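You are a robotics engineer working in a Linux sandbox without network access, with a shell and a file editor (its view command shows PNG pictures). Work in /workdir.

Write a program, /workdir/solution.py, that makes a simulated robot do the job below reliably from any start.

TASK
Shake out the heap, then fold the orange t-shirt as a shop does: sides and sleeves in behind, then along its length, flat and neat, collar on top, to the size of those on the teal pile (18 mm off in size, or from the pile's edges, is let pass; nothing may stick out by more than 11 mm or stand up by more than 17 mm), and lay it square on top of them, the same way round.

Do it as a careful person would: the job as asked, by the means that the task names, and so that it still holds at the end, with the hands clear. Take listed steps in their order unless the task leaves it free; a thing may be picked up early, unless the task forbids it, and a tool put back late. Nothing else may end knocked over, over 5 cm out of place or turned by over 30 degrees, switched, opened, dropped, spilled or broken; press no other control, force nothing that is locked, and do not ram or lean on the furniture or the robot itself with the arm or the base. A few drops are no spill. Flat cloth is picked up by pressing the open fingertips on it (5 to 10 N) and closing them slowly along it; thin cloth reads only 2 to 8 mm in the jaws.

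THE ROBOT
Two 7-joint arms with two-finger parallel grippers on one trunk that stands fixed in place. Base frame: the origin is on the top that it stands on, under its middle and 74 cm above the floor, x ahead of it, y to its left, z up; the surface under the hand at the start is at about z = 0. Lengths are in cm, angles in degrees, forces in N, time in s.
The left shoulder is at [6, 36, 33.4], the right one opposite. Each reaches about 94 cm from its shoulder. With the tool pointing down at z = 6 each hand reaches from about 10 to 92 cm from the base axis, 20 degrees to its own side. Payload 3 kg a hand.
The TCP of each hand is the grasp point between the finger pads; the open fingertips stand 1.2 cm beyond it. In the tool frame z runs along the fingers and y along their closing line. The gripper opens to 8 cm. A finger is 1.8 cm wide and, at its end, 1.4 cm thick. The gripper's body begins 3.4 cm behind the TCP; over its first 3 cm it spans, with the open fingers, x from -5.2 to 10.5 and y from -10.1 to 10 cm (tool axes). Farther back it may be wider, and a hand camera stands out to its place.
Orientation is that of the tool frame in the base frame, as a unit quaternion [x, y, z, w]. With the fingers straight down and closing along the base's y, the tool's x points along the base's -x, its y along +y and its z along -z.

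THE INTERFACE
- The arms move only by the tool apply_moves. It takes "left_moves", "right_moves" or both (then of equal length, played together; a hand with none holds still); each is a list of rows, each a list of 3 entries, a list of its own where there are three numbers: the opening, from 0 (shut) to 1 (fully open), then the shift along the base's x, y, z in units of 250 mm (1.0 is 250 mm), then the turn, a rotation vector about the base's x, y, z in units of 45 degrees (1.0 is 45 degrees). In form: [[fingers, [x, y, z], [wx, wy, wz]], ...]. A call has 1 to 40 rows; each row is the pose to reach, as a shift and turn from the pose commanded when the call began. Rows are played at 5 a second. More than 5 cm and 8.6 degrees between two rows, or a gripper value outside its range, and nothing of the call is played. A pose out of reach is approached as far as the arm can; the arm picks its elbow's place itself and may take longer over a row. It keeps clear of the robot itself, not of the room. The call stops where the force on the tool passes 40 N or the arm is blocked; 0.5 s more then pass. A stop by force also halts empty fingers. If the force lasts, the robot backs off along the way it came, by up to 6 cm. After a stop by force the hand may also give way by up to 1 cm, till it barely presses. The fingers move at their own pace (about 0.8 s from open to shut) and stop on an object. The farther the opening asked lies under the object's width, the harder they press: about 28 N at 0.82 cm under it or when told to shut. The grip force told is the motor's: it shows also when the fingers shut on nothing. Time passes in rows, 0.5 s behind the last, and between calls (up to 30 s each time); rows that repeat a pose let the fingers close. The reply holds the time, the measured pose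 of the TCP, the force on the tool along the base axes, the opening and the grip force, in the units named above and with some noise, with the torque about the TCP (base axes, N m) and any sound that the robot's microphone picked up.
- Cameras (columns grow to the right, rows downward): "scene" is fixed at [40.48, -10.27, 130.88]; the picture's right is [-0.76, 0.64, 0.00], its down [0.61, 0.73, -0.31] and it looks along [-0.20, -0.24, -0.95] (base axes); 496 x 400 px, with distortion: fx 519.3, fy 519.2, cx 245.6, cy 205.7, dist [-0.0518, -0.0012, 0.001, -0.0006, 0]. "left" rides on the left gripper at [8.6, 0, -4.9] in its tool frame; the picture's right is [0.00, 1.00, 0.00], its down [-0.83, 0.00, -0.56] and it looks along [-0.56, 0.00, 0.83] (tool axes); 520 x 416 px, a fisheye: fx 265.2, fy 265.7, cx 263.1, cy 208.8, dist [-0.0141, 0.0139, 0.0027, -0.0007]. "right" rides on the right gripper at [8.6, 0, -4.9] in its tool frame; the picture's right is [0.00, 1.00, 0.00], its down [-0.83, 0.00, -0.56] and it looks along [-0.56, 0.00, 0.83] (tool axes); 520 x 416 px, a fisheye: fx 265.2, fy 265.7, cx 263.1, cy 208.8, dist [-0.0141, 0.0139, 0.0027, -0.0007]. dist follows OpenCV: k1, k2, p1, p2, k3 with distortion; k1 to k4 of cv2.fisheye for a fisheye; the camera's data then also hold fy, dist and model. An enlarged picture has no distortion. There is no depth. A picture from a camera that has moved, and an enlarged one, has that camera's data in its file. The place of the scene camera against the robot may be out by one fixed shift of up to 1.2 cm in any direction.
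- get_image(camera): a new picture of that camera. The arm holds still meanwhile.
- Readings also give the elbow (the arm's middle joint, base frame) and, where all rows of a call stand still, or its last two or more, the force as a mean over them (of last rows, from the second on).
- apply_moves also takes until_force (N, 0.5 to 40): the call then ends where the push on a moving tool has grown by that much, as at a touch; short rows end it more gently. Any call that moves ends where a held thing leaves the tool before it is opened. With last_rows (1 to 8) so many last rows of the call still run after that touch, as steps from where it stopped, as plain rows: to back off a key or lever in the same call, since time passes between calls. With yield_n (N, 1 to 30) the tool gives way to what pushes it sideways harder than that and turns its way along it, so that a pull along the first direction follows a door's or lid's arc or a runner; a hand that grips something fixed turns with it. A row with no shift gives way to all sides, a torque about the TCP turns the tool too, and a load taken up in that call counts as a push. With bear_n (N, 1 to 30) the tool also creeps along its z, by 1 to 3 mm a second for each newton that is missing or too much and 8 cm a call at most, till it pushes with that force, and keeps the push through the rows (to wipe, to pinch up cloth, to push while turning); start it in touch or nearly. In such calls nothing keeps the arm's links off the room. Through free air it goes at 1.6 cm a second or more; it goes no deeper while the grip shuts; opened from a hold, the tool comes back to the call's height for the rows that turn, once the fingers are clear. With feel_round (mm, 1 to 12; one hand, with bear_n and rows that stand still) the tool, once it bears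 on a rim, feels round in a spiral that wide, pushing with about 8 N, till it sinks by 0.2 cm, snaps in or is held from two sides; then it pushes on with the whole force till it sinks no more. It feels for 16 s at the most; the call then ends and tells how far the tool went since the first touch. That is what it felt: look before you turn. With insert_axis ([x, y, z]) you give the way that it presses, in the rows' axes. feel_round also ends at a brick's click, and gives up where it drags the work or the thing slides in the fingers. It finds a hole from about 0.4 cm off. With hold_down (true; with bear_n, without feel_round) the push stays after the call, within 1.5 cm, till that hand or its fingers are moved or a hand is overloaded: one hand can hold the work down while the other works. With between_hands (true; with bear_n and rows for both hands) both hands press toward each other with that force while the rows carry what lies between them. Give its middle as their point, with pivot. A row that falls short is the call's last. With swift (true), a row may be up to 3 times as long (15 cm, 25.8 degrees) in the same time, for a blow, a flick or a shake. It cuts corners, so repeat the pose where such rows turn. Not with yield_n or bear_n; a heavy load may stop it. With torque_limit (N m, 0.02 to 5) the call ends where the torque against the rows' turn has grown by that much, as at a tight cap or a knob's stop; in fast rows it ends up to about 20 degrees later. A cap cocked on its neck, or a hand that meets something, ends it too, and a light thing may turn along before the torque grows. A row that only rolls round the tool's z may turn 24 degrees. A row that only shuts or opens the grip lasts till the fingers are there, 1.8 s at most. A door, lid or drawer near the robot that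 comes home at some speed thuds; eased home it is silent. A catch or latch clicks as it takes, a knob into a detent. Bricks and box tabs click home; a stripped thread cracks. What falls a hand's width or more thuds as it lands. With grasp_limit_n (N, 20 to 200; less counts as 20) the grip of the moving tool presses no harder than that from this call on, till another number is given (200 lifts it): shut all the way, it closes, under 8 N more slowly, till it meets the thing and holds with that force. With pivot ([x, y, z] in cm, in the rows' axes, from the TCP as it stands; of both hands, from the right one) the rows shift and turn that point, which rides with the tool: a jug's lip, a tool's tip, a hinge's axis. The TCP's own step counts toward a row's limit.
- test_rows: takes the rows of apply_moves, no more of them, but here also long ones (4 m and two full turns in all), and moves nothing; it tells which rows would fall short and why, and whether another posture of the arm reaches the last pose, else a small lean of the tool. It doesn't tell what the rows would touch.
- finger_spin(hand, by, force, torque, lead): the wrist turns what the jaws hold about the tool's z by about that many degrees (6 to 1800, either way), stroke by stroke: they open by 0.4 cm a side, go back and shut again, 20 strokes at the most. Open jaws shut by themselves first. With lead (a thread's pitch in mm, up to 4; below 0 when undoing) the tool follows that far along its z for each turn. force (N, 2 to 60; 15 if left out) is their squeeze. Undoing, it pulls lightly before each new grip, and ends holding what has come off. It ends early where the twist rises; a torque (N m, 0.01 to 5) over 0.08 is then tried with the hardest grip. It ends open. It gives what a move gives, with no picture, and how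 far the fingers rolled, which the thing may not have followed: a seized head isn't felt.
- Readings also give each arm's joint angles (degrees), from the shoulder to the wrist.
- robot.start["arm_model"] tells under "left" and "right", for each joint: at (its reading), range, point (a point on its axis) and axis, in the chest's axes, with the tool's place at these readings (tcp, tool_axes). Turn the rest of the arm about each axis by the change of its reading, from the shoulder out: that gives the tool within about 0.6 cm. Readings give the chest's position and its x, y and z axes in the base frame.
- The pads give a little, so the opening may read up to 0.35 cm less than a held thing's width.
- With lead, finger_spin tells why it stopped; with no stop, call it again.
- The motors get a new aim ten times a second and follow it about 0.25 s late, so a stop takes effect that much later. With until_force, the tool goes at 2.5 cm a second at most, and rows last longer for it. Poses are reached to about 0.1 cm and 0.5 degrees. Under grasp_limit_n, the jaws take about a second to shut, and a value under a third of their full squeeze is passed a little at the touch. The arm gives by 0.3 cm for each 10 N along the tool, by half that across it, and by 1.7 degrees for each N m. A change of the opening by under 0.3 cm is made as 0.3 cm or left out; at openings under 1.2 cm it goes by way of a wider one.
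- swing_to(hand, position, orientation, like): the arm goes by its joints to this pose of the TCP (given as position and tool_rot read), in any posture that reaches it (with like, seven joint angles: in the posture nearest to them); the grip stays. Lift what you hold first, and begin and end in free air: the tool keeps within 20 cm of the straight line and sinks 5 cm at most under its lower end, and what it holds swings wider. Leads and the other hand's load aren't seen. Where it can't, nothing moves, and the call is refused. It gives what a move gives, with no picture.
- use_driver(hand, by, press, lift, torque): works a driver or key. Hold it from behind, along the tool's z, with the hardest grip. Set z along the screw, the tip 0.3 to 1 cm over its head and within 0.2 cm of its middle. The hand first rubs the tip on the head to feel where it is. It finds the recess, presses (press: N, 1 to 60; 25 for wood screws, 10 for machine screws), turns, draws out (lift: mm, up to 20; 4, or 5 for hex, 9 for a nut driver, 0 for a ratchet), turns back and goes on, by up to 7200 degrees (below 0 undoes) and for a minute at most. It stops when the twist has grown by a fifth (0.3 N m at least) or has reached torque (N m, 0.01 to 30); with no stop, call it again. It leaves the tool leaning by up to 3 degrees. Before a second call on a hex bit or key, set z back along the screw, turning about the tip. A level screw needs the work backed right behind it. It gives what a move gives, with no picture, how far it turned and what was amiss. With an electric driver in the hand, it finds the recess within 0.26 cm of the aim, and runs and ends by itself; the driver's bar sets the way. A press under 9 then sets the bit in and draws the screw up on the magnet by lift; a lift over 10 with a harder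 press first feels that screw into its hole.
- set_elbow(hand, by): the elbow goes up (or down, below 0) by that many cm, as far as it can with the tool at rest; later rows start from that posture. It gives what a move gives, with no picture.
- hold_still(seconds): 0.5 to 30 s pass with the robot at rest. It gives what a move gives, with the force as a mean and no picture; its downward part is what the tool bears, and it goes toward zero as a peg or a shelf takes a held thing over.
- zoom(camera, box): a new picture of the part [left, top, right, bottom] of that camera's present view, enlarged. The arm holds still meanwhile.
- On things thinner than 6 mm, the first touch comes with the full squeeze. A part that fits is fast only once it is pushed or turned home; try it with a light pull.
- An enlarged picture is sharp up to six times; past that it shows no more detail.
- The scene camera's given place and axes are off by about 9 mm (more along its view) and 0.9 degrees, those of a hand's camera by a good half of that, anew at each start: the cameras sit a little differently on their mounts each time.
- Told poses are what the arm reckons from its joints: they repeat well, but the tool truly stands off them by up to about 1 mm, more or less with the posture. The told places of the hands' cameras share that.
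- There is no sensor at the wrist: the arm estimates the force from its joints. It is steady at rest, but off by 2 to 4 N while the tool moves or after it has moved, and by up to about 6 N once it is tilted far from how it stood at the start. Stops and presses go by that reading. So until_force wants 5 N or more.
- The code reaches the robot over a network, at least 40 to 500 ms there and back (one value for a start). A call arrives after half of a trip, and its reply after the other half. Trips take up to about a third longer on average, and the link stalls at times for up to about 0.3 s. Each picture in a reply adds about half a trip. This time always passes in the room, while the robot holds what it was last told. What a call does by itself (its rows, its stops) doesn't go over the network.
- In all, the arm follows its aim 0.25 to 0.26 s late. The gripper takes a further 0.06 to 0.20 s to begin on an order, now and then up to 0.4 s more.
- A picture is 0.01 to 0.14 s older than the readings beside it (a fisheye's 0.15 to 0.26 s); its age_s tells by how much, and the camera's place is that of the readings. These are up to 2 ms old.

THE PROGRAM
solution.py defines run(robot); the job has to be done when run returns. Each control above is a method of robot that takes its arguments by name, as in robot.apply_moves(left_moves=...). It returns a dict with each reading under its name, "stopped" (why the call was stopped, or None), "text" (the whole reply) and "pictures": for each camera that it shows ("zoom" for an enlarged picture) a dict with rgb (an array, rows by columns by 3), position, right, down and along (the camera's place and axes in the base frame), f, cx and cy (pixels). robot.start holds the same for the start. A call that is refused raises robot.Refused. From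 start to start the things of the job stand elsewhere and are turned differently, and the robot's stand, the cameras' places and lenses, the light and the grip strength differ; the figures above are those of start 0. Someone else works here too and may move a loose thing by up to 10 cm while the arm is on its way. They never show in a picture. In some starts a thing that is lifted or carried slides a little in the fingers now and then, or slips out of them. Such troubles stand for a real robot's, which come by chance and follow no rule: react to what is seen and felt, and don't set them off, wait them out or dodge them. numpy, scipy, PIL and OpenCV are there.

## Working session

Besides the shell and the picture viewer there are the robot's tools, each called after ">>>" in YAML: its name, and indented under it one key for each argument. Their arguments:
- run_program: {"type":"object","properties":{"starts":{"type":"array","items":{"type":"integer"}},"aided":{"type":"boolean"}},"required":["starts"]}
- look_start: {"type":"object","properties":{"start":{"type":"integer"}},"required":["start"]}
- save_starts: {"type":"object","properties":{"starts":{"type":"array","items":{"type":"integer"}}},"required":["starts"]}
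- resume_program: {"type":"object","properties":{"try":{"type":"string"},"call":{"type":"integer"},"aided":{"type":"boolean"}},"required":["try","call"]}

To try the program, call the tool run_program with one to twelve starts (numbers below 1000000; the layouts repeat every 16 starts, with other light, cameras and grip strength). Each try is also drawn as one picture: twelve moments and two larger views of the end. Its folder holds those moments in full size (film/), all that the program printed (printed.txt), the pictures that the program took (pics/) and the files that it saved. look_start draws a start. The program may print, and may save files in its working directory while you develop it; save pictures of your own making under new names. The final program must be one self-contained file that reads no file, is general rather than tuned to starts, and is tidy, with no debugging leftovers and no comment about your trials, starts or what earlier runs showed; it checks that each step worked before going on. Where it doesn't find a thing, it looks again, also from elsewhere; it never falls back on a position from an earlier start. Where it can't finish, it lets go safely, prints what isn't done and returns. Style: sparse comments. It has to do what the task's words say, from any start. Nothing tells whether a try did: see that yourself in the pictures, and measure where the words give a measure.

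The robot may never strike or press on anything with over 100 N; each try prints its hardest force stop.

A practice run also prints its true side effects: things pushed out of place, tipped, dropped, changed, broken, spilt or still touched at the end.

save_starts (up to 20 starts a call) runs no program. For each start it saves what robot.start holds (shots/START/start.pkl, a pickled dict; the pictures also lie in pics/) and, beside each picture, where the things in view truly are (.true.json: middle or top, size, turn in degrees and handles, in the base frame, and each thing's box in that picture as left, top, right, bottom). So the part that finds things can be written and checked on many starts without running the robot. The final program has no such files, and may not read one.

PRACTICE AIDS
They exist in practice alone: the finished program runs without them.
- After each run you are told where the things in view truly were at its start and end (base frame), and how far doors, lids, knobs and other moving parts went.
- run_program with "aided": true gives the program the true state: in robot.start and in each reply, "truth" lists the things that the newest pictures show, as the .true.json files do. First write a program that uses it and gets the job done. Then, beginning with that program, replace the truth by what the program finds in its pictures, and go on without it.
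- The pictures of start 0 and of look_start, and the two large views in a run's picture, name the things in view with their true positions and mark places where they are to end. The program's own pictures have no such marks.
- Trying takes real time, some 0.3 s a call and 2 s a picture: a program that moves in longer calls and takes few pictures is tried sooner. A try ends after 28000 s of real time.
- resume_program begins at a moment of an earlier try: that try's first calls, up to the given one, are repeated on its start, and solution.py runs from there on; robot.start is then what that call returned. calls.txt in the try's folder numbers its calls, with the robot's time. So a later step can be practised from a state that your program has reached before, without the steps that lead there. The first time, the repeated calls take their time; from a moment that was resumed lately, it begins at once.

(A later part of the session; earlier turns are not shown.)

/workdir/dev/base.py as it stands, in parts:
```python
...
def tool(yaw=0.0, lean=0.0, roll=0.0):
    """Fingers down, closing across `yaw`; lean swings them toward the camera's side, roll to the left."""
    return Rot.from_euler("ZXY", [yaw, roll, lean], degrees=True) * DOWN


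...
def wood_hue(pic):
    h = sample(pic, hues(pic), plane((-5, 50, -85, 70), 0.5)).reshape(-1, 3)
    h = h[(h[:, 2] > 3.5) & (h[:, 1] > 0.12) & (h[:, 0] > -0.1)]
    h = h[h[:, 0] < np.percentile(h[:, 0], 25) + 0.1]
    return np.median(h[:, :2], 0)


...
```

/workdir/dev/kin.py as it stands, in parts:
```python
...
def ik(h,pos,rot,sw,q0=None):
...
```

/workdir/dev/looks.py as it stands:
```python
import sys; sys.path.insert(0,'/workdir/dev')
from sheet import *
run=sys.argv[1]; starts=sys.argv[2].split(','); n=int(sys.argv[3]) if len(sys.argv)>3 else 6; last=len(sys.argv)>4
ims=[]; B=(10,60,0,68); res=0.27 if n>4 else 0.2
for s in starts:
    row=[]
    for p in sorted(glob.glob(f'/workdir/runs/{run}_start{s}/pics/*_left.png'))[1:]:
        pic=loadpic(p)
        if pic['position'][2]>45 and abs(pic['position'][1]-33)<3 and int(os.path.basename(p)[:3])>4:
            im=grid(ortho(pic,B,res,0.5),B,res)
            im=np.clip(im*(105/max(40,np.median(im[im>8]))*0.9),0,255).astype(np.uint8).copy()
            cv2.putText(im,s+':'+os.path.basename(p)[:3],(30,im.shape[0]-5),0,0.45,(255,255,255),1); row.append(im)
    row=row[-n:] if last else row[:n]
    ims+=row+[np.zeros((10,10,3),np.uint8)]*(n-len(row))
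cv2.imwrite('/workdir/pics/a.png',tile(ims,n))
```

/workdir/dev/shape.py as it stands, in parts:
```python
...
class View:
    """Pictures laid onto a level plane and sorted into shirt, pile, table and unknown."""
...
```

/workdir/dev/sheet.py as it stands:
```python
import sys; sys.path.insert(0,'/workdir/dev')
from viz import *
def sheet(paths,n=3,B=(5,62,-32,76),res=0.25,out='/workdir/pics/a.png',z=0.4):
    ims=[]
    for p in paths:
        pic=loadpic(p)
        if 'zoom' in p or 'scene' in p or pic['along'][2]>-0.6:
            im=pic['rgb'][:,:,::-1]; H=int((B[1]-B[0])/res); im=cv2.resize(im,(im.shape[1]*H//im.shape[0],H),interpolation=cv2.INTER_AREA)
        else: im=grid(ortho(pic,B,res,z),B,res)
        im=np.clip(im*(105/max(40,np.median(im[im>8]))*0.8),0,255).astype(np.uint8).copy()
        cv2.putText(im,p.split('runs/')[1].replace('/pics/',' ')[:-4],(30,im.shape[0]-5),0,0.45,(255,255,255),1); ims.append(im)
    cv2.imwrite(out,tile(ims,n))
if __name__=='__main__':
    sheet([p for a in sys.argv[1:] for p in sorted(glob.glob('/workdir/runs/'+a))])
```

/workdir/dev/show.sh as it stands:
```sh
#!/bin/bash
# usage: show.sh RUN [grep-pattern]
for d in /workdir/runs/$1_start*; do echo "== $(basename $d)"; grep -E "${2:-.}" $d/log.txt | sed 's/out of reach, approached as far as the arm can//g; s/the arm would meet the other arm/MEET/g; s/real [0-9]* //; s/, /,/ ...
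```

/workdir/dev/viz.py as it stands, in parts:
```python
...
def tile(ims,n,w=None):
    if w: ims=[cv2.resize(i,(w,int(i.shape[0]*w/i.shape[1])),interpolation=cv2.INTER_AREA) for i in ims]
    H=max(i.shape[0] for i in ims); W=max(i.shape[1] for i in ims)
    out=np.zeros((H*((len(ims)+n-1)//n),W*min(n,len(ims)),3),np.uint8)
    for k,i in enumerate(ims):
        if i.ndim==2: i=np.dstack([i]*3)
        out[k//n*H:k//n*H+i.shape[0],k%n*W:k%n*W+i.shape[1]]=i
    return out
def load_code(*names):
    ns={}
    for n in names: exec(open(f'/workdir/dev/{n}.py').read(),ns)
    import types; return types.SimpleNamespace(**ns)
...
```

```bash
cd /workdir; dev/show.sh 017 "layout|spread from|^length|taut|^span|miss|SETBACK|SHORT|strip" 135 | sed -E "s/V \{.*'hem': ([^,]*),.*/hem \1/; s/np.float64//g" | awk '{printf "%s | ", $0} /SETBACK/{print ""}' | sed -E 's/sim ([0-9.]*) L/t\1 L/g' | cut -c1-1800
```

```text
== 017_start0 | layout 0 hem 90 | spread from right [34.6,-40.6] ((29.000000000000007),10) | length 52.4 | span 49.4 | lie [23.5,36.1,125.2,1.0,0.0,-8.4,-6.3] miss 0.05 | span 37.3 | far half [29.7,36.3,95.0,1.0,0.0] miss 0.07 | span 38.18 | half folded [26.7,37.1,86.4,1.0,-0.0,-9.5,-7.6] miss 0.16 fold at [9.3,5.7] | far half [26.7,37.3,86.3,1.0,-0.0] miss 0.15 | span 32.6 | far half [28.8,34.9,88.7,1.0,-0.0] miss 0.09 | span 36.63 | half folded [23.5,37.6,92.0,1.0,-0.0,-13.1,-4.7] miss 0.14 fold at [10.0,-0.9] | far half [23.4,37.6,92.1,1.0,-0.0] miss 0.12 | SETBACK the shirt would not lie flat | 
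== 017_start1 | layout 1 hem 'corner' | spread from right [32.5,-51.7] ((-55.0),10) | length 50.6 | span 47.6 | lie [16.0,32.9,121.1,1.0,-0.0,-7.9,-0.2] miss 0.09 | span 34.3 | far half [31.7,33.9,85.4,1.0,-0.0] miss 0.03 | span 42.52 | half folded [27.0,37.5,84.0,1.0,-0.0,-7.2,-11.9] miss 0.01 fold at [12.3,11.5] | SHORT t158.3 L [33.3,60.5,3.6] 0.37 [-2.4,-0.2,-2.8] R [22.9,25.7,5.7] 0.31 [0.7,1.8,0.0]  | SETBACK a place was out of reach | 
== 017_start10 | layout 10 hem 0 | spread from right [31.7,-51.3] ((-55.0),10) | length 46.0 | span 43.0 | taut 48.0 t56.1 L [48.9,59.0,44.7] 0.35 [0.4,-4.0,-0.8] R [49.0,11.0,44.7] 0.3 [0.4,1.8,0.8]  | lie [15.8,34.0,129.8,1.0,-0.0,-1.3,-0.8] miss 0.14 | span 30.92 | taut 33.4 t90.6 L [49.0,54.8,45.0] 0.19 [-0.1,-0.9,-1.4] R [49.0,21.4,45.0] 0.38 [0.3,1.3,-2.3]  | far half [27.9,31.7,135.9,1.0,0.0] miss 0.27 | spread from right [47.1,18.7] ((-45.0),10) | length 49.4 | span 46.4 | SHORT t149.0 L [49.0,58.1,44.7] 0.35 [-0.5,-5.8,-0.9] R [48.9,11.1,44.5] 0.34 [1.2,3.8,0.3] stopped in row 14 (left hand): the force | taut 47.1 t149.0 L [49.0,58.1,44.7] 0.35 [-0.5,-5.8,-0.9] R [48.9,11.1,44.5] 0.34 [1.2,3.8,0.3] stopped in row 14 (left hand): the f | lie [20.1,34.0,106.6,1.0,0.1,-5.4,-3.6] miss 0.12 | span 36.96 | taut 39.5 t182.1 L [49.0,59.5,45.0] 0.42 [0.5,-2.0,-0.6] R [49.0,20.0,45.0] 0.35 [0.8,1.6,-0.3]  | far half [21.9,34.9,112.6,1.0,0.0] miss 0.16 | SETBACK the shirt would not lie flat | 
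== 017_start11 | layout 11 hem 'corner' | spread from right [29.2,-36.7] ((30.000000000000014),26) | length 39.8 | span 36.8 | taut 41.8 t47.5 L [48.9,52.8,44.8] 0.35 [0.2,-4.6,-0.4] R [48.8,11.1,44.8] 0.35 [0.8,3.5,0.3]  | lie [9.2,21.4,199.8,1.0,-0.0,-2.4,5.1] miss 0.09 | spread from left [45.2,25.6] ((-90.0),0) | length 57.6 | span 51 | taut 56.0 t108.6 L [49.0,67.0,44.7] 0.39 [1.4,-3.8,-0.3] R [48.9,11.0,44.7] 0.39 [0.4,3.3,1.1]  | lie [21.9,36.9,137.6,1.0,-0.0,-3.8,-5.5] miss 0.04 | span 32.18 | taut 34.7 t144.2 L [49.0,55.5,45.0] 0.62 [0.0,-2.1,-1.2] R [49.0,20.8,45.0] 0.39 [-0.8,1.1,-0.7]  | far half [26.6,35.1,91.8,1.0,0.0] miss 0.08 | span 42.22 | taut 44.7 t183.1 L [49.0,64.2,44.9] 0.47 [1.9,-0.4,-1.1] R [49.0,19.5,45.0] 0.39 [0.0,0.8,1.2]  | half folded [26.1,37.7,82.4,1.0,-0.0,-6.0,-11.9] miss 0.02 fold at [11.2,12.6] | SHORT t224.1 L [31.3,61.1,4.5] 0.23 [0.6,0.1,-0.2] R [21.8,25.7,8.2] 0.31 [-0.7,-0.2,-0.5]  | SETBACK a place was out of reach | 
== 017_start2 | layout 2 hem 0 | spread from right [26.1,-53.8] ((-78.0),16) | length 39.4 | span 36.4 | SHORT t49.4 L [21.4,47.0,3.0] 4.24 [1.3,-0.6,5.1] R [16.3,11.2,2.8] 4.73 [-1.7,-0.8,-0.1] stopped in row 1 (left hand): the force on | SETBACK stopped in row 1 (left hand): the force on the tool passed its limit at 44 N (the readings are from after the stop); the comman | 
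== 017_start3 | layout 3 hem 'corner' | spread from right [34.8,-40.0] ((29.0),10) | length 53.2 | span 50.2 | SHORT t53.5 L [49.1,61.2,44.8] 0.42 [0.8,-3.7,-3.4] R [49.0,11.0,44.8] 0.26 [0.0,-0.4,-0.4] stopped in row 12 (left hand): the force | taut 50.2 t53.5 L [49.1,61.2,44.8] 0.42 [0.8,-3.7,-3.4] R [49.0,11.0,44.8] 0.26 [0.0,-0.4,-0.4] stopped in row 12 (left hand): the f | lie [8.4,36.1,173.5,1.0,0.0,-6.1,9.5] miss 0.05 | spread from left [47.8,16.2] ((-90.00000000000001),0) | length 53.0 | span 50.0 | SHORT t114.7 L [49.1,62.3,44.7] 0.34 [0.9,-2.6,-2.1] R [49.0,11.1,44.7] 0.66 [0.0,1.1,0.3] stopped in row 15 (left hand): the force  | taut 51.3 t114.7 L [49.1,62.3,44.7] 0.34 [0.9,-2.6,-2.1] R [49.0,11.1,44.7] 0.66 [0.0,1.1,0.3] stopped in row 15 (left hand): the fo | lie [15.1,33.5,125.8,1.0,-0.0,-5.1,0.6] miss 0.05 | span 32.5 | SHORT t148.1 L [49.1,55.8,45.0] 0.44 [1.9,-1.2,1.0] R [49.0,20.9,45.0] 0.37 [0.0,-0.1,0.9] stopped in row 10 (left hand): the force  | taut 35.0 t148.1 L [49.1,55.8,45.0] 0.44 [1.9,-1.2,1.0] R [49.0,20.9,45.0] 0.37 [0.0,-0.1,0.9] stopped in row 10 (left hand): the fo | far half [16.4,26.1,107.1,1.0,0.0] miss 0.45 | SETBACK the shirt would not lie flat | 
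== 017_start4 | layout 4 hem 90 | spread from right [31.1,-51.5] ((-55.0),10) | length 47.6 | span 44.6 | taut 49.6 t46.8 L [48.9,60.5,44.7] 0.31 [-0.2,-0.2,0.0] R [48.9,11.1,44.8] 0.27 [1.5,-0.7,-1.3]  | lie [18.9,35.6,106.2,1.0,0.1,-8.7,-1.9] miss 0.1 | span 40.3 | taut 42.8 t83.2 L [49.0,62.8,44.9] 0.34 [-0.7,0.3,-1.6] R [49.0,20.0,45.0] 0.44 [0.1,-1.3,-2.5]  | far half [25.8,39.9,105.3,1.0,0.0] miss 0.2 | spread from right [45.3,26.9] ((-45.0),10) | length 50.8 | span 47.8 | SHORT t142.5 L [49.0,60.6,44.6] 0.41 [-0.8,-3.3,-0.1] R [48.7,11.0,44.4] 0.34 [0.5,3.6,-2.5] stopped in row 16 (left hand): the forc | taut 49.6 t142.5 L [49.0,60.6,44.6] 0.41 [-0.8,-3.3,-0.1] R [48.7,11.0,44.4] 0.34 [0.5,3.6,-2.5] stopped in row 16 (left hand): the  | lie [19.5,32.2,119.6,1.0,0.0,1.8,-5.5] miss 0.03 | SHORT t166.3 L [21.3,58.0,1.4] 0.26 [0.2,1.8,3.7] R [40.2,23.6,1.5] 0.36 [0.5,-0.8,0.4] stopped in row 4 (left hand): the force on t | span 37.24 | taut 39.7 t174.2 L [49.0,60.6,45.0] 0.22 [-0.3,0.4,-2.0] R [49.0,20.8,45.0] 0.36 [-2.0,-1.1,-3.3]  | far half [32.0,35.3,82.4,1.0,-0.0] miss 0.03 | span 40.99 | taut 43.5 t212.6 L [49.0,63.0,45.1] 0.41 [-1.1,-1.9,0.0] R [48.9,19.6,45.0] 0.37 [-0.2,1.0,-1.2]  | half folded [26.6,38.5,87.1,1.0,-0.0,-6.5,-11.0] miss 0.02 fold at [12.2,9.6] | SHORT t244.1 L [34.7,62.4,2.9] 0.32 [-0.8,0.5,-1.1] R [23.8,26.8,4.3] 0.24 [0.8,0.3,-2.2]  | SETBACK a place was out of reach | 
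== 017_start5 | layout 5 hem 'corner' | spread from right [29.4,-36.1] ((30.0),25) | length 44.4 | span 41.4 | taut 46.4 t47.7 L [49.0,57.3,44.8] 0.33 [0.2,-4.3,0.3] R [48.8,11.1,44.7] 0.26 [-1.3,5.6,-1.8]  | lie [10.3,29.0,193.7,1.0,0.0,-5.7,4.8] miss 0.03 | spread from right [25.6,45.0] ((270.0),22) | SHORT t72.7 L [42.4,48.3,45.4] 7.96 [0.2,-1.8,1.5] R [28.2,26.3,25.3] 7.99 [-1.8,0.3,-1.8]  | SETBACK a place was out of reach | 
== 017_start6 | layout 6 hem 0 | spread from right [35.4,-41.0] ((28.999999999999993),10) | length 52.0 | span 49.0 | lie [25.7,33.0,128.0,1.0,0.1,-3.8,-8.0] miss 0.04 | SHORT t72.8 L [21.9,58.4,1.4] 0.41 [-2.3,-0.4,3.7] R [48.4,28.2,1.5] 0.32 [-2.2,-0.9,1.3] stopped in row 4 (left hand): the force on | span 38.04 | far half [30.3,36.5,88.6,1.0,0.0] miss 0.03 | span 41.99 | half folded [27.3,37.8,83.5,1.0,-0.0,-6.8,-10.7] miss 0.02 fold at [10.6,10.8] | strip widths 17.09 18.66 length 48.18 heading 81.05 ends [22.8,14.3] [30.3,61.9] | SHORT t162.6 L [42.0,51.5,1.8] 5.6 [-2.2,1.5,0.9] R [41.2,20.5,1.2] 5.6 [-0.5,-0.3,-0.2] stopped in row 13 (right hand): the force o | SHORT t188.2 L [30.0,15.6,1.6] 0.29 [-4.0,1.7,6.7] R [17.4,19.8,3.8] 0.0 [-0.8,-1.1,-0.8]  | SETBACK a place was out of reach | 
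== 017_start7 | layout 7 hem 'corner' | spread from right [31.3,-51.5] ((-55.0),10) | length 56.8 | span 51 | SHORT t41.5 L [47.6,62.0,42.9] 0.5 [1.0,-0.6,-0.6] R [47.7,11.0,42.9] 0.08 [0.0,0.2,2.7] stopped in row 7 (right hand): the held thi | SETBACK stopped in row 7 (right hand): the held thing left the tool; the commanded pose is now the measured one | 
== 017_start8 | layout 8 hem 90 | spread from right [25.7,-54.0] ((-78.0),17) | length 40.8 | span 37.8 | lie [36.5,21.2,6.1,1.0,-0.0,177.1,-1.3] miss 0.15 | spread from right [33.5,6.9] ((-45.0),10) | SHORT t67.4 L [42.0,52.0,44.9] 8.0 [0.5,-0.5,-1.1] R [33.4,7.0,2.9] 4.02 [0.2,-1.6,-1.1] stopped in row 6 (right hand): the force on | SETBACK stopped in row 6 (right hand): the force on the tool passed its limit at 40 N (the readings are from after the stop); the comma | 
== 017_start9 | layout 9 hem 'corner' | spread from right [34.4,-40.8] ((29.000000000000014),10) | length 50.4 | span 47.4 | taut 52.4 t59.0 L [49.0,63.4,44.8] 0.36 [-0.2,-3.1,-1.0] R [48.9,11.1,44.8] 0.33 [-0.8,3.6,-1.0]  | lie [23.8,31.6,132.8,1.0,0.0,-1.7,-6.8] miss 0.04 | span 37.29 | taut 39.8 t103.4 L [49.0,60.5,45.0] 0.43 [1.3,-3.0,-0.5] R [48.9,20.8,45.0] 0.4 [-1.2,2.9,-1.2]  | far half [31.4,36.5,87.4,1.0,0.0] miss 0.02 | span 42.29 | taut 44.8 t139.8 L [49.0,64.2,45.0] 0.23 [1.5,-3.9,-0.3] R [49.0,19.5,45.0] 0.4 [-0.6,3.8,-1.5]  | SHORT t149.6 L [17.9,63.1,3.8] 0.23 [0.4,-0.6,-0.7] R [17.0,19.4,3.8] 0.4 [0.9,2.1,-0.7] stopped in row 27 (right hand): the arm was | SETBACK stopped in row 27 (right hand): the arm was blocked (arm near the robot's body); the commanded pose is now the measured one | 
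```

```bash
cd /workdir; python dev/looks.py 017 0,1,3,4,6,9,10,11 6
```

```text
(no output)
```

View /workdir/pics/a.png

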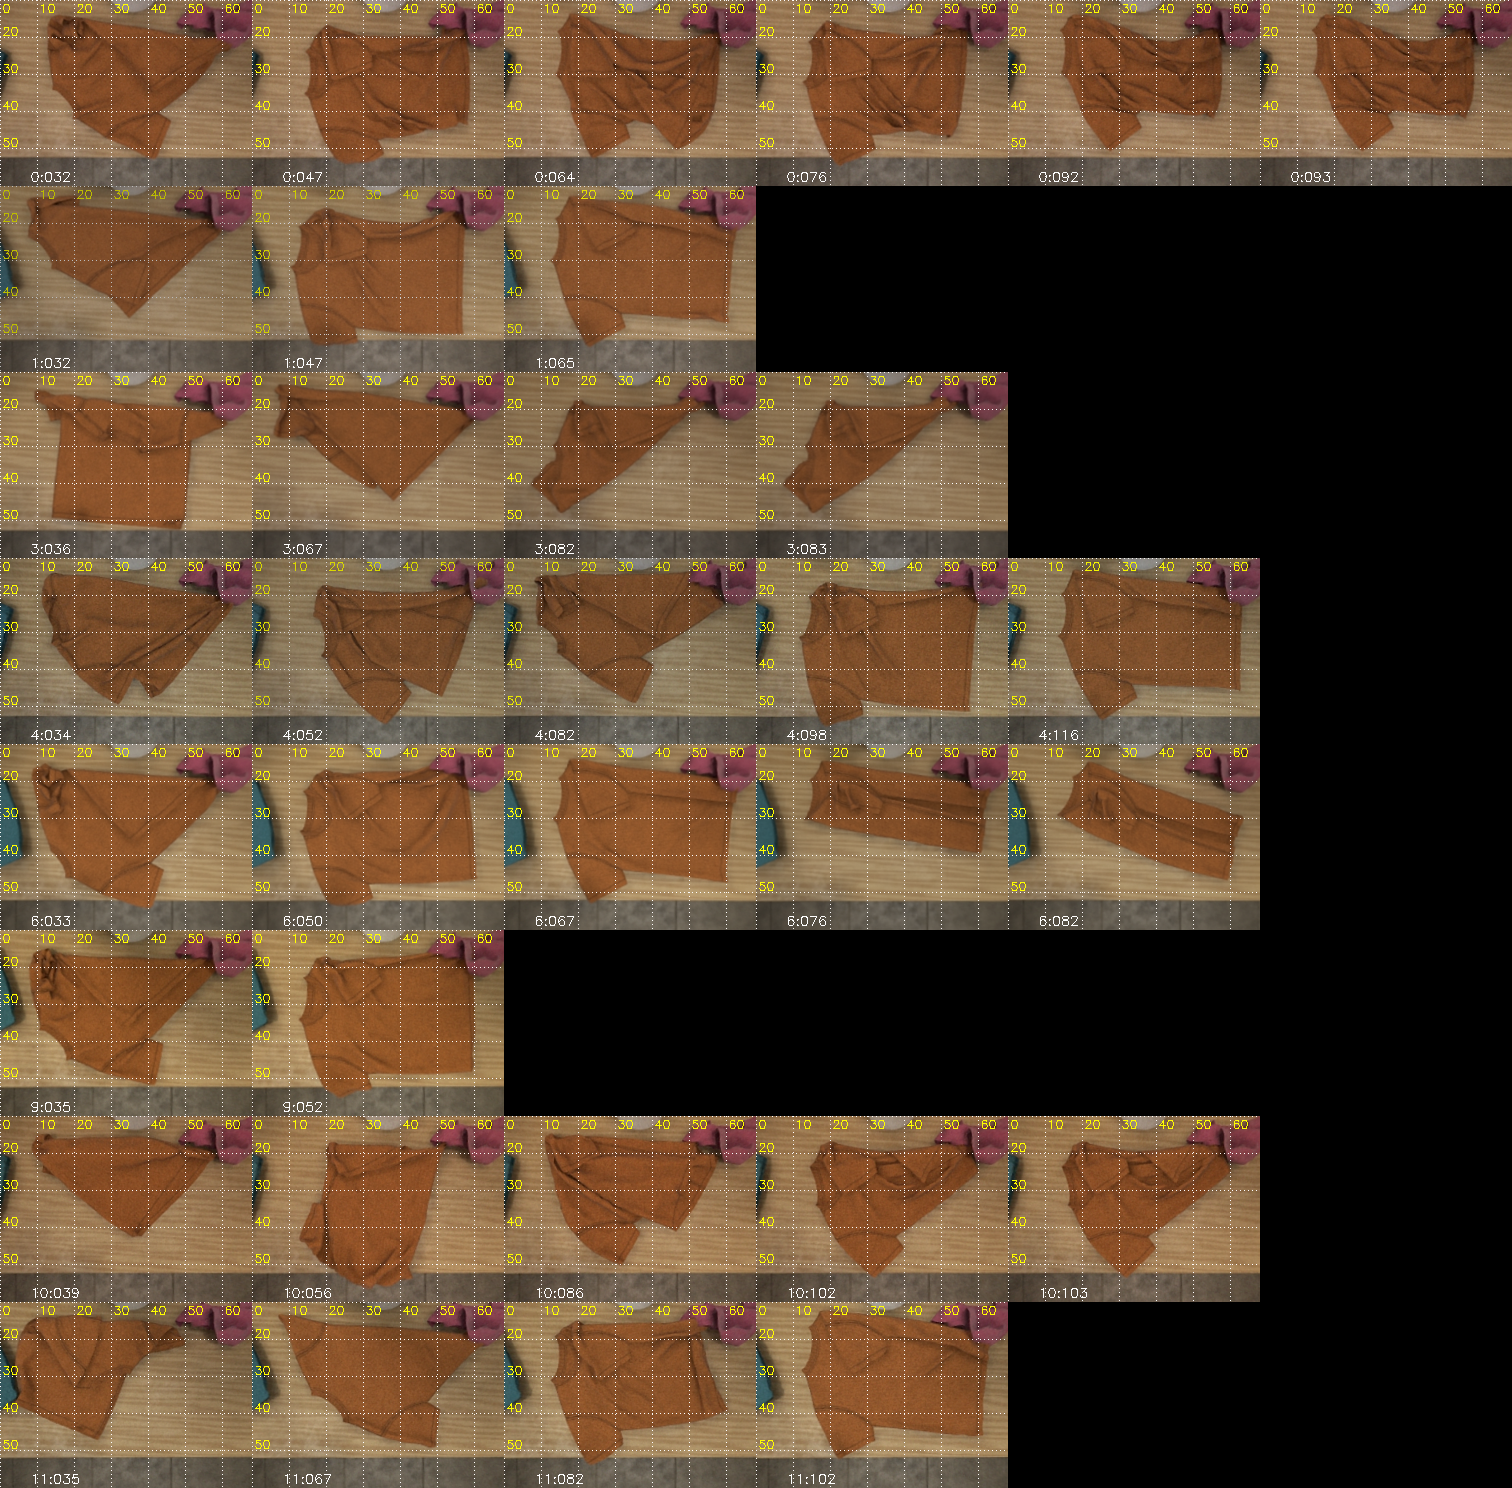

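```bash
cd /workdir; for s in 1 4 6 11; do echo == $s; awk '/half folded/{p=1} p' runs/017_start$s/log.txt | grep -v truth | sed 's/real [0-9]* //; s/, /,/g' | cut -c1-250 | head -24; done; echo; tail -4 runs/017_start9/log.txt | head -2 | cut -c1-250; grep -B3 -A3 "SHORT" runs/017_start2/log.txt | cut -c1-250; head -c 1500 runs/017_start1/calls.txt | tail -c 600; tail -4 runs/017_start1/calls.txt | cut -c1-400
```

```text
== 1
half folded [27.0,37.5,84.0,1.0,-0.0,-7.2,-11.9] miss 0.01 fold at [12.3,11.5]
sleeve [49.4,22.4] [-23.5,11.2] 35.98 hem [45.4,59.0] [-15.7,46.7] 27.39
pinch 0.45 7 sim 144.3 L [45.4,59.0,1.5] 0.37 [-2.7,-1.9,6.9] R [49.5,22.4,1.5] 0.0 [-0.5,1.5,7.0] 
pinch 0.60 7 sim 154.1 L [45.4,59.0,1.5] 0.37 [-2.2,-1.9,7.5] R [49.3,22.5,1.5] 0.43 [-0.3,1.0,6.0] 
SHORT sim 158.3 L [33.3,60.5,3.6] 0.37 [-2.4,-0.2,-2.8] R [22.9,25.7,5.7] 0.31 [0.7,1.8,0.0] 
    joints [-26.1,15.6,-9.7,158.9,25.1,6.3,-157.6] [67.9,38.9,7.0,105.7,-6.7,36.0,-4.0]
SETBACK a place was out of reach
== 4
half folded [26.6,38.5,87.1,1.0,-0.0,-6.5,-11.0] miss 0.02 fold at [12.2,9.6]
sleeve [48.8,24.0] [-22.6,10.6] 34.73 hem [44.2,61.4] [-16.0,47.0] 25.88
pinch 0.45 7 sim 240.2 L [44.2,61.5,1.5] 0.34 [-1.2,2.3,7.0] R [48.9,24.2,1.4] 0.24 [-0.3,-1.0,7.2] 
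SHORT sim 244.1 L [34.7,62.4,2.9] 0.32 [-0.8,0.5,-1.1] R [23.8,26.8,4.3] 0.24 [0.8,0.3,-2.2] 
    joints [-67.6,20.0,17.0,153.2,-36.0,9.6,-112.6] [70.6,42.2,3.7,102.0,-4.4,36.2,-6.7]
SETBACK a place was out of reach
== 6
half folded [27.3,37.8,83.5,1.0,-0.0,-6.8,-10.7] miss 0.02 fold at [10.6,10.8]
sleeve [49.1,23.0] [-23.5,11.5] 34.1 hem [46.0,58.8] [-16.1,46.7] 26.83
pinch 0.45 7 sim 138.1 L [46.0,58.7,1.5] 0.25 [-3.5,0.6,6.3] R [49.1,23.0,1.4] 0.34 [-1.8,-0.9,7.4] 
outer sim 143.0 L [34.6,60.1,2.9] 0.25 [-1.5,0.7,1.5] R [24.6,25.9,2.9] 0.34 [-0.8,-0.6,-0.3] 
strip widths 17.09 18.66 length 48.18 heading 81.05 ends [22.8,14.3] [30.3,61.9]
SHORT sim 162.6 L [42.0,51.5,1.8] 5.6 [-2.2,1.5,0.9] R [41.2,20.5,1.2] 5.6 [-0.5,-0.3,-0.2] stopped in row 13 (right hand): the force on the tool passed its limit
    joints [-140.4,-36.0,131.7,146.9,75.5,26.8,-76.4] [56.6,47.7,1.5,97.1,-1.5,35.4,58.8]
slid sim 162.6 L [42.0,51.5,1.8] 5.6 [-2.2,1.5,0.9] R [41.2,20.5,1.2] 5.6 [-0.5,-0.3,-0.2] stopped in row 13 (right hand): the force on the tool passed its limit
shifted widths 18.32 18.0 length 48.4 heading 70.92 ends [23.0,16.0] [38.8,61.7]
pile [32.5,-4.7] [22.7,20.4] 105.95
swing sim 176.3 L [50.0,33.0,18.0] 7.99 [-3.2,2.2,-0.6] R [29.9,-59.9,40.0] 7.99 [0.2,-0.2,0.4] 
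    joints [-80.7,21.1,84.3,138.1,-24.4,55.2,-157.7] [8.4,-55.4,-39.2,143.5,-31.3,85.5,-33.8]
swing sim 179.9 L [50.0,33.0,18.0] 7.99 [-3.1,1.8,-0.8] R [34.0,12.0,20.0] 7.99 [-0.6,-1.2,0.7] 
    joints [-80.8,21.1,84.3,138.1,-24.4,55.2,-157.7] [13.2,14.8,48.9,128.0,-34.0,41.0,86.2]
pinch 0.55 7 sim 187.4 L [30.0,15.6,1.6] 0.29 [-3.5,2.9,10.6] R [17.4,20.1,1.7] 0.0 [-0.4,0.2,7.0] 
SHORT sim 188.2 L [30.0,15.6,1.6] 0.29 [-4.0,1.7,6.7] R [17.4,19.8,3.8] 0.0 [-0.8,-1.1,-0.8] 
    joints [-43.8,47.0,61.6,154.3,-74.4,43.3,-112.1] [90.6,34.1,-10.4,119.2,-11.7,30.3,111.4]
SETBACK a place was out of reach
== 11
half folded [26.1,37.7,82.4,1.0,-0.0,-6.0,-11.9] miss 0.02 fold at [11.2,12.6]
sleeve [49.8,22.8] [-24.9,12.3] 37.0 hem [44.8,59.8] [-15.2,47.5] 28.16
pinch 0.45 7 sim 218.9 L [44.8,59.9,1.5] 0.43 [1.2,-1.6,7.0] R [49.7,23.0,1.4] 0.35 [0.1,1.1,6.8] 
SHORT sim 224.1 L [31.3,61.1,4.5] 0.23 [0.6,0.1,-0.2] R [21.8,25.7,8.2] 0.31 [-0.7,-0.2,-0.5] 
    joints [-35.2,12.4,-6.5,161.7,12.0,6.1,-149.4] [22.9,61.5,62.2,102.2,-63.7,60.3,84.9]
SETBACK a place was out of reach

    joints [54.2, -15.9, -133.9, 164.3, -46.7, 18.0, -130.9] [118.4, 41.1, -37.4, 119.5, 44.8, 34.5, -34.0]
SETBACK stopped in row 27 (right hand): the arm was blocked (arm near the robot's body); the commanded pose is now the measured one
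spread real 539 sim 40.4 L [49.0, 47.3, 44.8] 0.36 [0.7, -1.9, 0.6] R [49.0, 11.1, 44.7] 0.53 [-1.8, 1.6, -2.7] 
laid real 629 sim 47.8 L [22.0, 47.0, 2.6] 0.36 [-0.5, -2.8, 1.2] R [16.4, 11.2, 2.8] 0.55 [3.2, -0.3, 5.4] 
    joints [18.1, 16.4, -43.2, 166.6, 24.9, 38.1, -141.7] [32.5, 34.8, 37.9, 134.4, -52.9, 26.3, 24.8]
SHORT real 656 sim 49.4 L [21.4, 47.0, 3.0] 4.24 [1.3, -0.6, 5.1] R [16.3, 11.2, 2.8] 4.73 [-1.7, -0.8, -0.1] stopped in row 1 (left hand): the force on the tool passed its limit a
    joints [18.5, 15.4, -44.7, 167.3, 23.2, 38.4, -140.8] [33.0, 34.5, 37.7, 134.6, -53.0, 26.4, 25.5]
SETBACK stopped in row 1 (left hand): the force on the tool passed its limit at 44 N (the readings are from after the stop); the commanded pose is now the measured one
   truth [[20.5, 47.2, 0.7], [42.6, 28.0, 0.2], [31.9, 12.6, 1.4], [30.0, 16.0, 0.5], [21.1, 11.5, 3.2]] open 0.44 top 4.0
oves
30 86.2 s apply_moves
31 87.5 s apply_moves
32 89.5 s apply_moves
33 93.3 s apply_moves
34 93.5 s get_image
35 94.0 s zoom
36 98.2 s apply_moves
37 109.2 s apply_moves
38 110.4 s apply_moves
39 113.5 s apply_moves
40 115.1 s apply_moves
41 121.4 s apply_moves
42 123.5 s apply_moves
43 123.6 s get_image
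44 123.8 s get_image
45 125.0 s apply_moves
46 127.7 s apply_moves
47 132.2 s apply_moves
48 132.3 s get_image
49 137.3 s apply_moves
50 144.3 s apply_moves
51 145.8 s apply_moves
52 147.1 s apply_moves
53 154.1 s apply_moves
54 158.3 s apply_moves
55 158.4 s get_image
56 158.6 s get_image
53 154.1 s apply_moves
54 158.3 s apply_moves
55 158.4 s get_image
56 158.6 s get_image
```

```bash
cd /workdir; cat dev/fast.py dev/kin.py | head -90; python - <<'E'
import cv2,glob,sys
sys.path.insert(0,'dev')
from viz import *
ims=[]
for s in (1,4,6,9):
    im=cv2.imread(f'runs/017_start{s}/film.png'); ims.append(im[600:1000,72:568]); 
cv2.imwrite('pics/b.png',tile(ims,4,w=380))
E
```

```text
from kin import *
def rod(a,t):
    K=np.array([[0,-a[2],a[1]],[a[2],0,-a[0]],[-a[1],a[0],0]]); return np.eye(3)+np.sin(t)*K+(1-np.cos(t))*K@K
MM={h:(np.array(M[h]['point']),np.array([unit(a) for a in M[h]['axis']]),np.array(M[h]['at']),np.array(M[h]['tcp']),np.array(M[h]['tool_axes']).T,np.array(M[h]['range'])) for h in HANDS}
def ffk(h,q):
    P0,A0,at_,tcp,T,_=MM[h]; R=np.eye(3); t=np.zeros(3); P=np.zeros((7,3)); A=np.zeros((7,3))
    for i in range(7):
        P[i]=R@P0[i]+t; A[i]=R@A0[i]; d=rod(A[i],np.radians(q[i]-at_[i])); R=d@R; t=d@(t-P[i])+P[i]
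    return R@tcp+t+CH,R@T,P+CH,A
def solve(h,pos,Rm,q,free=range(6),it=40):
    q=np.array(q,float); free=list(free); lo,hi=MM[h][5].T
    for _ in range(it):
        p,R,P,A=ffk(h,q); e=np.r_[pos-p,Rot.from_matrix(Rm@R.T).as_rotvec()*30]
        if np.abs(e).max()<0.02: return q
        J=np.vstack([np.cross(A,p-P).T,A.T*30])[:,free]
        dq=np.degrees(J.T@np.linalg.solve(J@J.T+0.5*np.eye(6),e)); dq*=min(1,25/np.abs(dq).max())
        q[free]+=dq; q=np.clip(q,lo,hi)
if __name__=='__main__':
  rng=np.random.default_rng(0)
  for pos,yaw,lean,roll in [((21,-21.9,7.2),82,-12,0),((21,-21.9,7.2),82,-12,20),((21,-21.9,7.2),82,0,20),((20.5,-15.3,7.2),95,-12,0),((20.5,-15.3,7.2),95,-12,20)]:
    rot=tool(yaw,lean,roll); print(pos,yaw,lean,roll,rot.apply([0,0,1]).round(2),wrist_gap('right',np.array(pos),rot).round(1))
    for q7 in range(-200,120,20):
        S=[]
        for k in range(8):
            q=solve('right',np.array(pos),rot.as_matrix(),[rng.uniform(-60,120),rng.uniform(0,70),rng.uniform(-60,60),160,rng.uniform(-150,150),rng.uniform(-20,40),q7])
            if q is not None and not any(abs(swivel('right',q)-s[1])<3 for s in S): S.append((q,swivel('right',q)))
        for q,sw in S: print('   ',q.round().astype(int),'sw',round(sw))
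import sys; sys.path.insert(0,'/workdir/dev')
import numpy as np, pickle
from base import *
S0=pickle.load(open('/workdir/shots/0/start.pkl','rb')); M=S0['arm_model']; CH=np.array([0,0,33.4])
def fk(h,q):
    m=M[h]; R=Rot.identity(); t=np.zeros(3); pts=[]; ax=[]
    for i in range(7):
        p=R.apply(m['point'][i])+t; a=R.apply(m['axis'][i]); pts.append(p+CH); ax.append(a)
        d=Rot.from_rotvec(unit(a)*(q[i]-m['at'][i]),degrees=True)
        R=d*R; t=d.apply(t-p)+p
    return R.apply(m['tcp'])+t+CH, R*Rot.from_matrix(np.array(m['tool_axes']).T), np.array(pts), np.array(ax)
def swivel(h,q):
    _,_,P,_=fk(h,q); s,e,w=P[0],P[3],P[4]; d=unit(w-s); up=unit(np.array([0,0,1.])-d*d[2]); lf=np.cross(up,d)
    return np.degrees(np.arctan2((e-s)@lf,(e-s)@up))*SIDE[h]
def ik(h,pos,rot,sw,q0=None):
    lo,hi=np.array(M[h]['range']).T; best=None
    az=heading(np.array(pos[:2])-SHOULDER[h][:2])
    for q in ([q0] if q0 is not None else [[az*-SIDE[h]*0+a,b,c,120,0,60,-40] for a,b,c in((0,30,0),(60,30,-40),(-60,30,40),(40,-30,0),(-40,-30,0))]):
        def f(q):
            p,r,_,_=fk(h,q); return np.r_[p-pos,(r*rot.inv()).as_rotvec(degrees=True)*.5,(swivel(h,q)-sw)*.1]
        r=optimize.least_squares(f,np.clip(q,lo+1,hi-1),bounds=(lo,hi))
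        c=r.cost+1e-7*np.sum(r.x[[0,2,4]]**2)
        if best is None or c<best[0]: best=(c,r.x)
    return best[1],best[0]
def caps(h,q):
    p,r,P,A=fk(h,q); x,y,z=r.as_matrix().T; f=unit(P[4]-P[3]); k=PLATE[h]
    e5=P[4]-A[4]*np.sign(A[4]@f)*26; a5=A[4]*np.sign(A[4]@f)
    return {'col':(P[0]-[0,0,33],P[0],6.5),'sh':(P[0]-A[1]*6,P[0]+A[1]*6,6.5),'upper':(P[0],P[2],6),'elbow':(P[3]-A[3]*6,P[3]+A[3]*6,6),
            'fore':(P[3],e5+a5*5,6),'plate':(e5+a5*8+A[5]*k*5,P[4]+A[5]*k*9,4),'j6':(P[4]+A[5]*k*8,P[4]-A[5]*k*1,5),'w6':(P[4],P[6],5),'w7':(P[6]-z*4,p-z*10,4.6),
            'hand':(p-z*6.5-y*7.5,p-z*6.5+y*7.5,3.2),'cam':(p-z*6+x*8-y*2,p-z*6+x*8+y*2,2.8),'back':(p-z*6-x*2.5,p-z*10-x*2.5,2.7)}
PLATE={'left':-1,'right':1}
def segd(a,b):
    t=np.linspace(0,1,25)[:,None]; A=a[0]+(a[1]-a[0])*t; B=b[0]+(b[1]-b[0])*t
    return np.linalg.norm(A[:,None]-B[None],axis=2).min()-a[2]-b[2]
def clear(ql,qr,n=3):
    L,R=caps('left',ql),caps('right',qr)
    return sorted((round(float(segd(a,b)),1),i,j) for i,a in L.items() for j,b in R.items())[:n]
if __name__=='__main__':
    print(M['left']['range'],M['left']['axis'][0],M['right']['axis'][0])
    for tag,l,r in [('fail',[81.0,-48.4,-73.2,142.8,-51.5,66.5,-138.1],[70.6,28.4,1.4,89.7,-0.5,62.0,70.4]),
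      ('fail',[51.7,13.9,2.3,139.1,-0.9,27.1,-4.2],[128.2,-39.6,-110.3,143.6,-64.8,41.5,-50.5]),
      ('fail',[68.0,-23.9,-62.9,142.0,-24.5,57.0,-156.9],[38.6,34.0,42.5,91.5,-30.0,63.8,88.0]),
      ('fail',[81.2,-33.3,-78.8,146.2,-40.6,54.7,-145.6],[42.8,42.3,38.4,87.8,-34.6,60.2,90.5]),
      ('fail',[80.5,17.8,-30.3,144.1,37.0,19.8,-68.6],[-56.9,62.1,75.3,146.0,-83.5,54.8,-11.8]),
      ('ok',[55.1,24.6,-7.0,129.1,6.6,26.4,-58.9],[48.7,7.5,-19.6,160.8,11.2,12.5,-59.7]),
      ('ok',[56.8,-10.1,3.8,128.9,0.8,61.1,1.5],[58.9,-40.3,-30.2,149.9,-20.5,67.5,-78.3]),
      ('ok',[104.0,-21.4,-46.5,132.9,-17.4,63.0,-34.4],[52.2,-47.9,-13.0,158.0,-11.0,69.4,-30.6]),
      ('ok',[77.6,38.3,-29.6,111.4,37.8,37.5,-86.9],[-79.2,47.6,74.3,155.9,-82.0,40.6,-2.6]),
      ('ok',[75.9,14.2,-23.9,152.0,34.6,12.2,-49.7],[-50.2,64.2,74.7,141.6,-82.0,55.9,-25.3]),
      ('side',[123.6,-46.6,-137.3,116.5,-52.4,38.5,-68.5],[52.8,51.8,-13.4,87.6,15.9,42.5,-57.3]),
      ('hold',[32.9,-31.5,-12.5,98.4,-7.0,112.5,-70.6],[63.9,-47.6,-36.9,149.6,6.8,50.0,-61.5])]:
        for k1,k2 in((1,1),(1,-1),(-1,1),(-1,-1)):
          PLATE.update(left=k1,right=k2); print(k1,k2,tag,fk('left',l)[0].round(1),fk('right',r)[0].round(1),'sw',round(swivel('left',l)),round(swivel('right',r)),clear(l,r))
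```

View /workdir/pics/b.png

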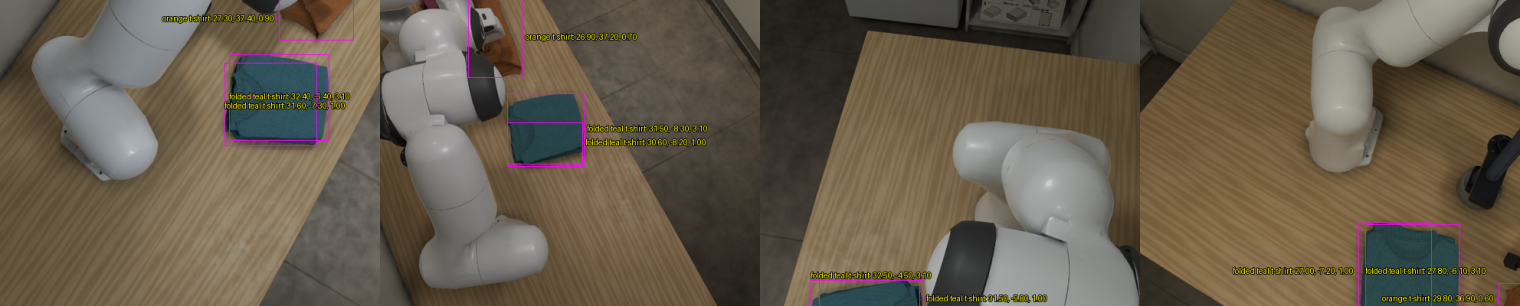

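```bash
cd /workdir; cat > dev/t5.py <<'E'
import sys; sys.path.insert(0,'/workdir/dev')
from viz import *
S=load_code('base','shape')
from scipy import ndimage
for d in sorted(glob.glob('/workdir/runs/01[67]_start*')):
    ps=[d+'/pics/002_left.png',d+'/pics/003_right.png']
    if not os.path.exists(ps[1]): continue
    shots=[(p,S.wood_hue(p)) for p in map(loadpic,ps)]
    v=S.View(shots)
    out=[]
    for sig in (1.5,2.5):
        cover=ndimage.gaussian_filter(v.shirt.astype(float),sig/S.RES)
        rim=v.shirt&~ndimage.binary_erosion(v.shirt)
        pts=v.xy[rim]; c=cover[rim]; o=np.argsort(c); got=[]
        for i in o:
            if all(np.linalg.norm(pts[i]-g[0])>4 for g in got): got.append((pts[i],c[i]))
            if len(got)==3: break
        out.append(' '.join('(%.0f,%.0f)%.2f'%(*p,c) for p,c in got))
    print(d[-11:],' | '.join(out))
E
python dev/t5.py; cd dev; python - <<'E'
from kin import *
for h,p,a in (('left',[44,33,48],(0,22)),('right',[38,-38,38],(45,0)),('left',[42,52,45],(-45,0))):
    print(h,ik(h,np.array(p,float),tool(*a),0))
print(M['left']['range'])
E
grep -h -A1 "^laid" /workdir/runs/017_start{1,4,6,9,0}/log.txt | grep joints | cut -c1-130
```

```text
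016_start16 (36,-39)0.33 (15,-46)0.35 (29,-34)0.38 | (15,-48)0.33 (36,-39)0.33 (28,-34)0.37
016_start19 (36,-39)0.34 (15,-46)0.36 (29,-34)0.38 | (36,-39)0.33 (15,-48)0.34 (28,-34)0.36
016_start21 (36,-40)0.35 (14,-47)0.36 (21,-55)0.38 | (14,-49)0.34 (36,-40)0.34 (28,-35)0.36
016_start23 (36,-40)0.32 (15,-47)0.36 (28,-35)0.38 | (36,-40)0.32 (15,-49)0.34 (28,-35)0.36
016_start25 (14,-47)0.35 (35,-40)0.35 (29,-35)0.38 | (14,-49)0.33 (35,-40)0.35 (28,-35)0.37
016_start26 (36,-40)0.34 (15,-47)0.36 (30,-35)0.37 | (36,-40)0.34 (15,-49)0.34 (29,-35)0.36
/017_start0 (36,-40)0.33 (15,-47)0.34 (29,-35)0.38 | (15,-49)0.33 (36,-40)0.33 (28,-35)0.36
/017_start1 (16,-49)0.36 (30,-35)0.36 (37,-40)0.36 | (16,-49)0.32 (37,-40)0.35 (30,-35)0.35
017_start10 (36,-40)0.33 (15,-47)0.36 (30,-35)0.38 | (36,-40)0.33 (15,-49)0.34 (29,-35)0.36
017_start11 (15,-47)0.35 (37,-40)0.35 (29,-35)0.38 | (15,-49)0.34 (37,-40)0.35 (29,-35)0.36
/017_start2 (36,-40)0.35 (16,-47)0.35 (22,-55)0.38 | (16,-49)0.33 (36,-40)0.34 (29,-36)0.37
/017_start3 (36,-39)0.34 (15,-47)0.34 (28,-34)0.37 | (15,-48)0.33 (36,-39)0.34 (28,-34)0.35
/017_start4 (36,-40)0.34 (14,-47)0.36 (17,-42)0.38 | (14,-49)0.34 (36,-40)0.34 (28,-35)0.37
/017_start5 (37,-40)0.35 (30,-35)0.36 (16,-47)0.36 | (16,-49)0.34 (37,-40)0.34 (30,-35)0.35
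/017_start6 (16,-47)0.34 (37,-40)0.34 (30,-35)0.36 | (16,-49)0.32 (37,-40)0.34 (30,-35)0.35
/017_start7 (36,-40)0.33 (15,-47)0.36 (28,-35)0.38 | (36,-40)0.33 (15,-49)0.34 (28,-35)0.36
/017_start8 (36,-40)0.34 (15,-47)0.36 (29,-35)0.37 | (36,-40)0.33 (15,-49)0.34 (29,-35)0.36
/017_start9 (36,-40)0.36 (16,-47)0.36 (29,-35)0.37 | (16,-49)0.34 (36,-40)0.35 (28,-35)0.35
left (array([ 3.70459878e+00, -1.69728258e+01, -2.75025017e-02,  1.12585207e+02,
        1.42650638e+00,  1.06337915e+02,  3.81840985e+00]), np.float64(1.5759728993329463e-06))
right (array([-3.57335960e+00, -4.37365767e+01, -1.30626455e-02,  1.50585128e+02,
       -9.48581911e-03,  7.31467796e+01, -4.85744824e+01]), np.float64(1.2769159437411936e-06))
left (array([-2.39600270e+01, -3.00204609e+01, -1.36589479e-02,  1.30957016e+02,
       -7.20492472e-03,  7.90596491e+01, -6.89688036e+01]), np.float64(5.740831337719651e-05))
[[-164.0, 164.0], [-99.0, 99.0], [-164.0, 164.0], [6.0, 174.0], [-164.0, 164.0], [-33.0, 179.0], [-209.0, 119.0]]
    joints [8.4, 20.2, -48.0, 163.6, 49.5, 24.4, -178.8] [41.3, 31.3, 29.9, 135.5, -43.4, 22.5, 18.4]
    joints [23.6, 34.9, -64.3, 162.6, 57.6, 47.2, -0.2] [47.2, 41.8, 28.4, 114.1, -35.9, 33.1, 100.5]
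    joints [52.8, -18.4, -134.9, 163.9, -49.5, 21.4, -130.2] [64.1, 34.7, 14.4, 122.0, -19.0, 25.3, 10.3]
    joints [-10.6, 15.3, -33.4, 164.9, 38.5, 17.4, -172.4] [40.6, 31.6, 30.3, 135.7, -44.6, 22.2, 19.6]
    joints [-26.6, 13.5, -29.7, 165.7, 31.4, 16.7, -157.3] [44.1, 40.7, 30.3, 117.6, -38.9, 31.8, 102.2]
    joints [-34.5, 11.2, -16.0, 167.1, 16.6, 14.0, -156.9] [41.8, 31.6, 29.0, 135.7, -44.9, 21.1, 19.7]
    joints [-96.0, 11.3, 26.4, 166.8, -18.9, 21.3, 49.3] [48.8, 40.1, 26.2, 116.1, -33.6, 31.2, 98.8]
    joints [-80.3, 12.1, 13.4, 166.6, -23.1, 10.0, -50.5] [66.0, 34.6, 12.8, 121.7, -17.6, 25.7, 9.7]
    joints [-0.7, 18.6, -40.6, 163.5, 50.7, 18.5, -180.9] [37.5, 32.7, 33.1, 135.3, -47.9, 23.7, 22.0]
    joints [-53.6, 9.9, -8.0, 167.1, 3.6, 22.3, 35.0] [51.0, 39.0, 23.9, 117.1, -31.2, 29.8, 97.6]
    joints [-30.1, 12.9, -21.2, 166.1, 29.4, 11.8, -177.5] [69.5, 34.0, 9.6, 122.4, -13.9, 24.5, 7.2]
    joints [2.2, 22.4, -43.1, 160.7, 68.4, 17.9, -197.2] [63.0, 26.9, 11.3, 138.0, -19.3, 16.6, 1.7]
    joints [12.7, 27.1, -59.0, 162.8, 55.7, 34.6, -1.6] [85.9, 36.1, -8.6, 117.8, 12.0, 27.0, 68.5]
    joints [-2.4, 18.3, -39.4, 163.5, 52.6, 17.4, -183.9] [70.8, 26.2, 5.0, 138.6, -9.9, 15.0, -4.9]
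    joints [-25.9, 11.8, -30.3, 166.7, 19.4, 24.7, -145.8] [78.5, 35.8, -1.7, 117.8, 2.4, 26.4, 75.0]
    joints [-52.4, 9.8, -2.8, 167.5, 1.3, 20.1, -63.7] [110.8, 38.3, -28.0, 120.5, 36.6, 29.5, -28.0]
    joints [-55.7, 9.8, -1.6, 167.3, 1.1, 31.9, -128.4] [114.3, 45.2, -36.5, 113.8, 46.1, 36.3, 46.7]
    joints [-106.9, 15.1, 43.3, 165.8, -30.2, 27.8, -40.1] [96.8, 34.8, -14.8, 121.8, 19.5, 25.6, -16.3]
```

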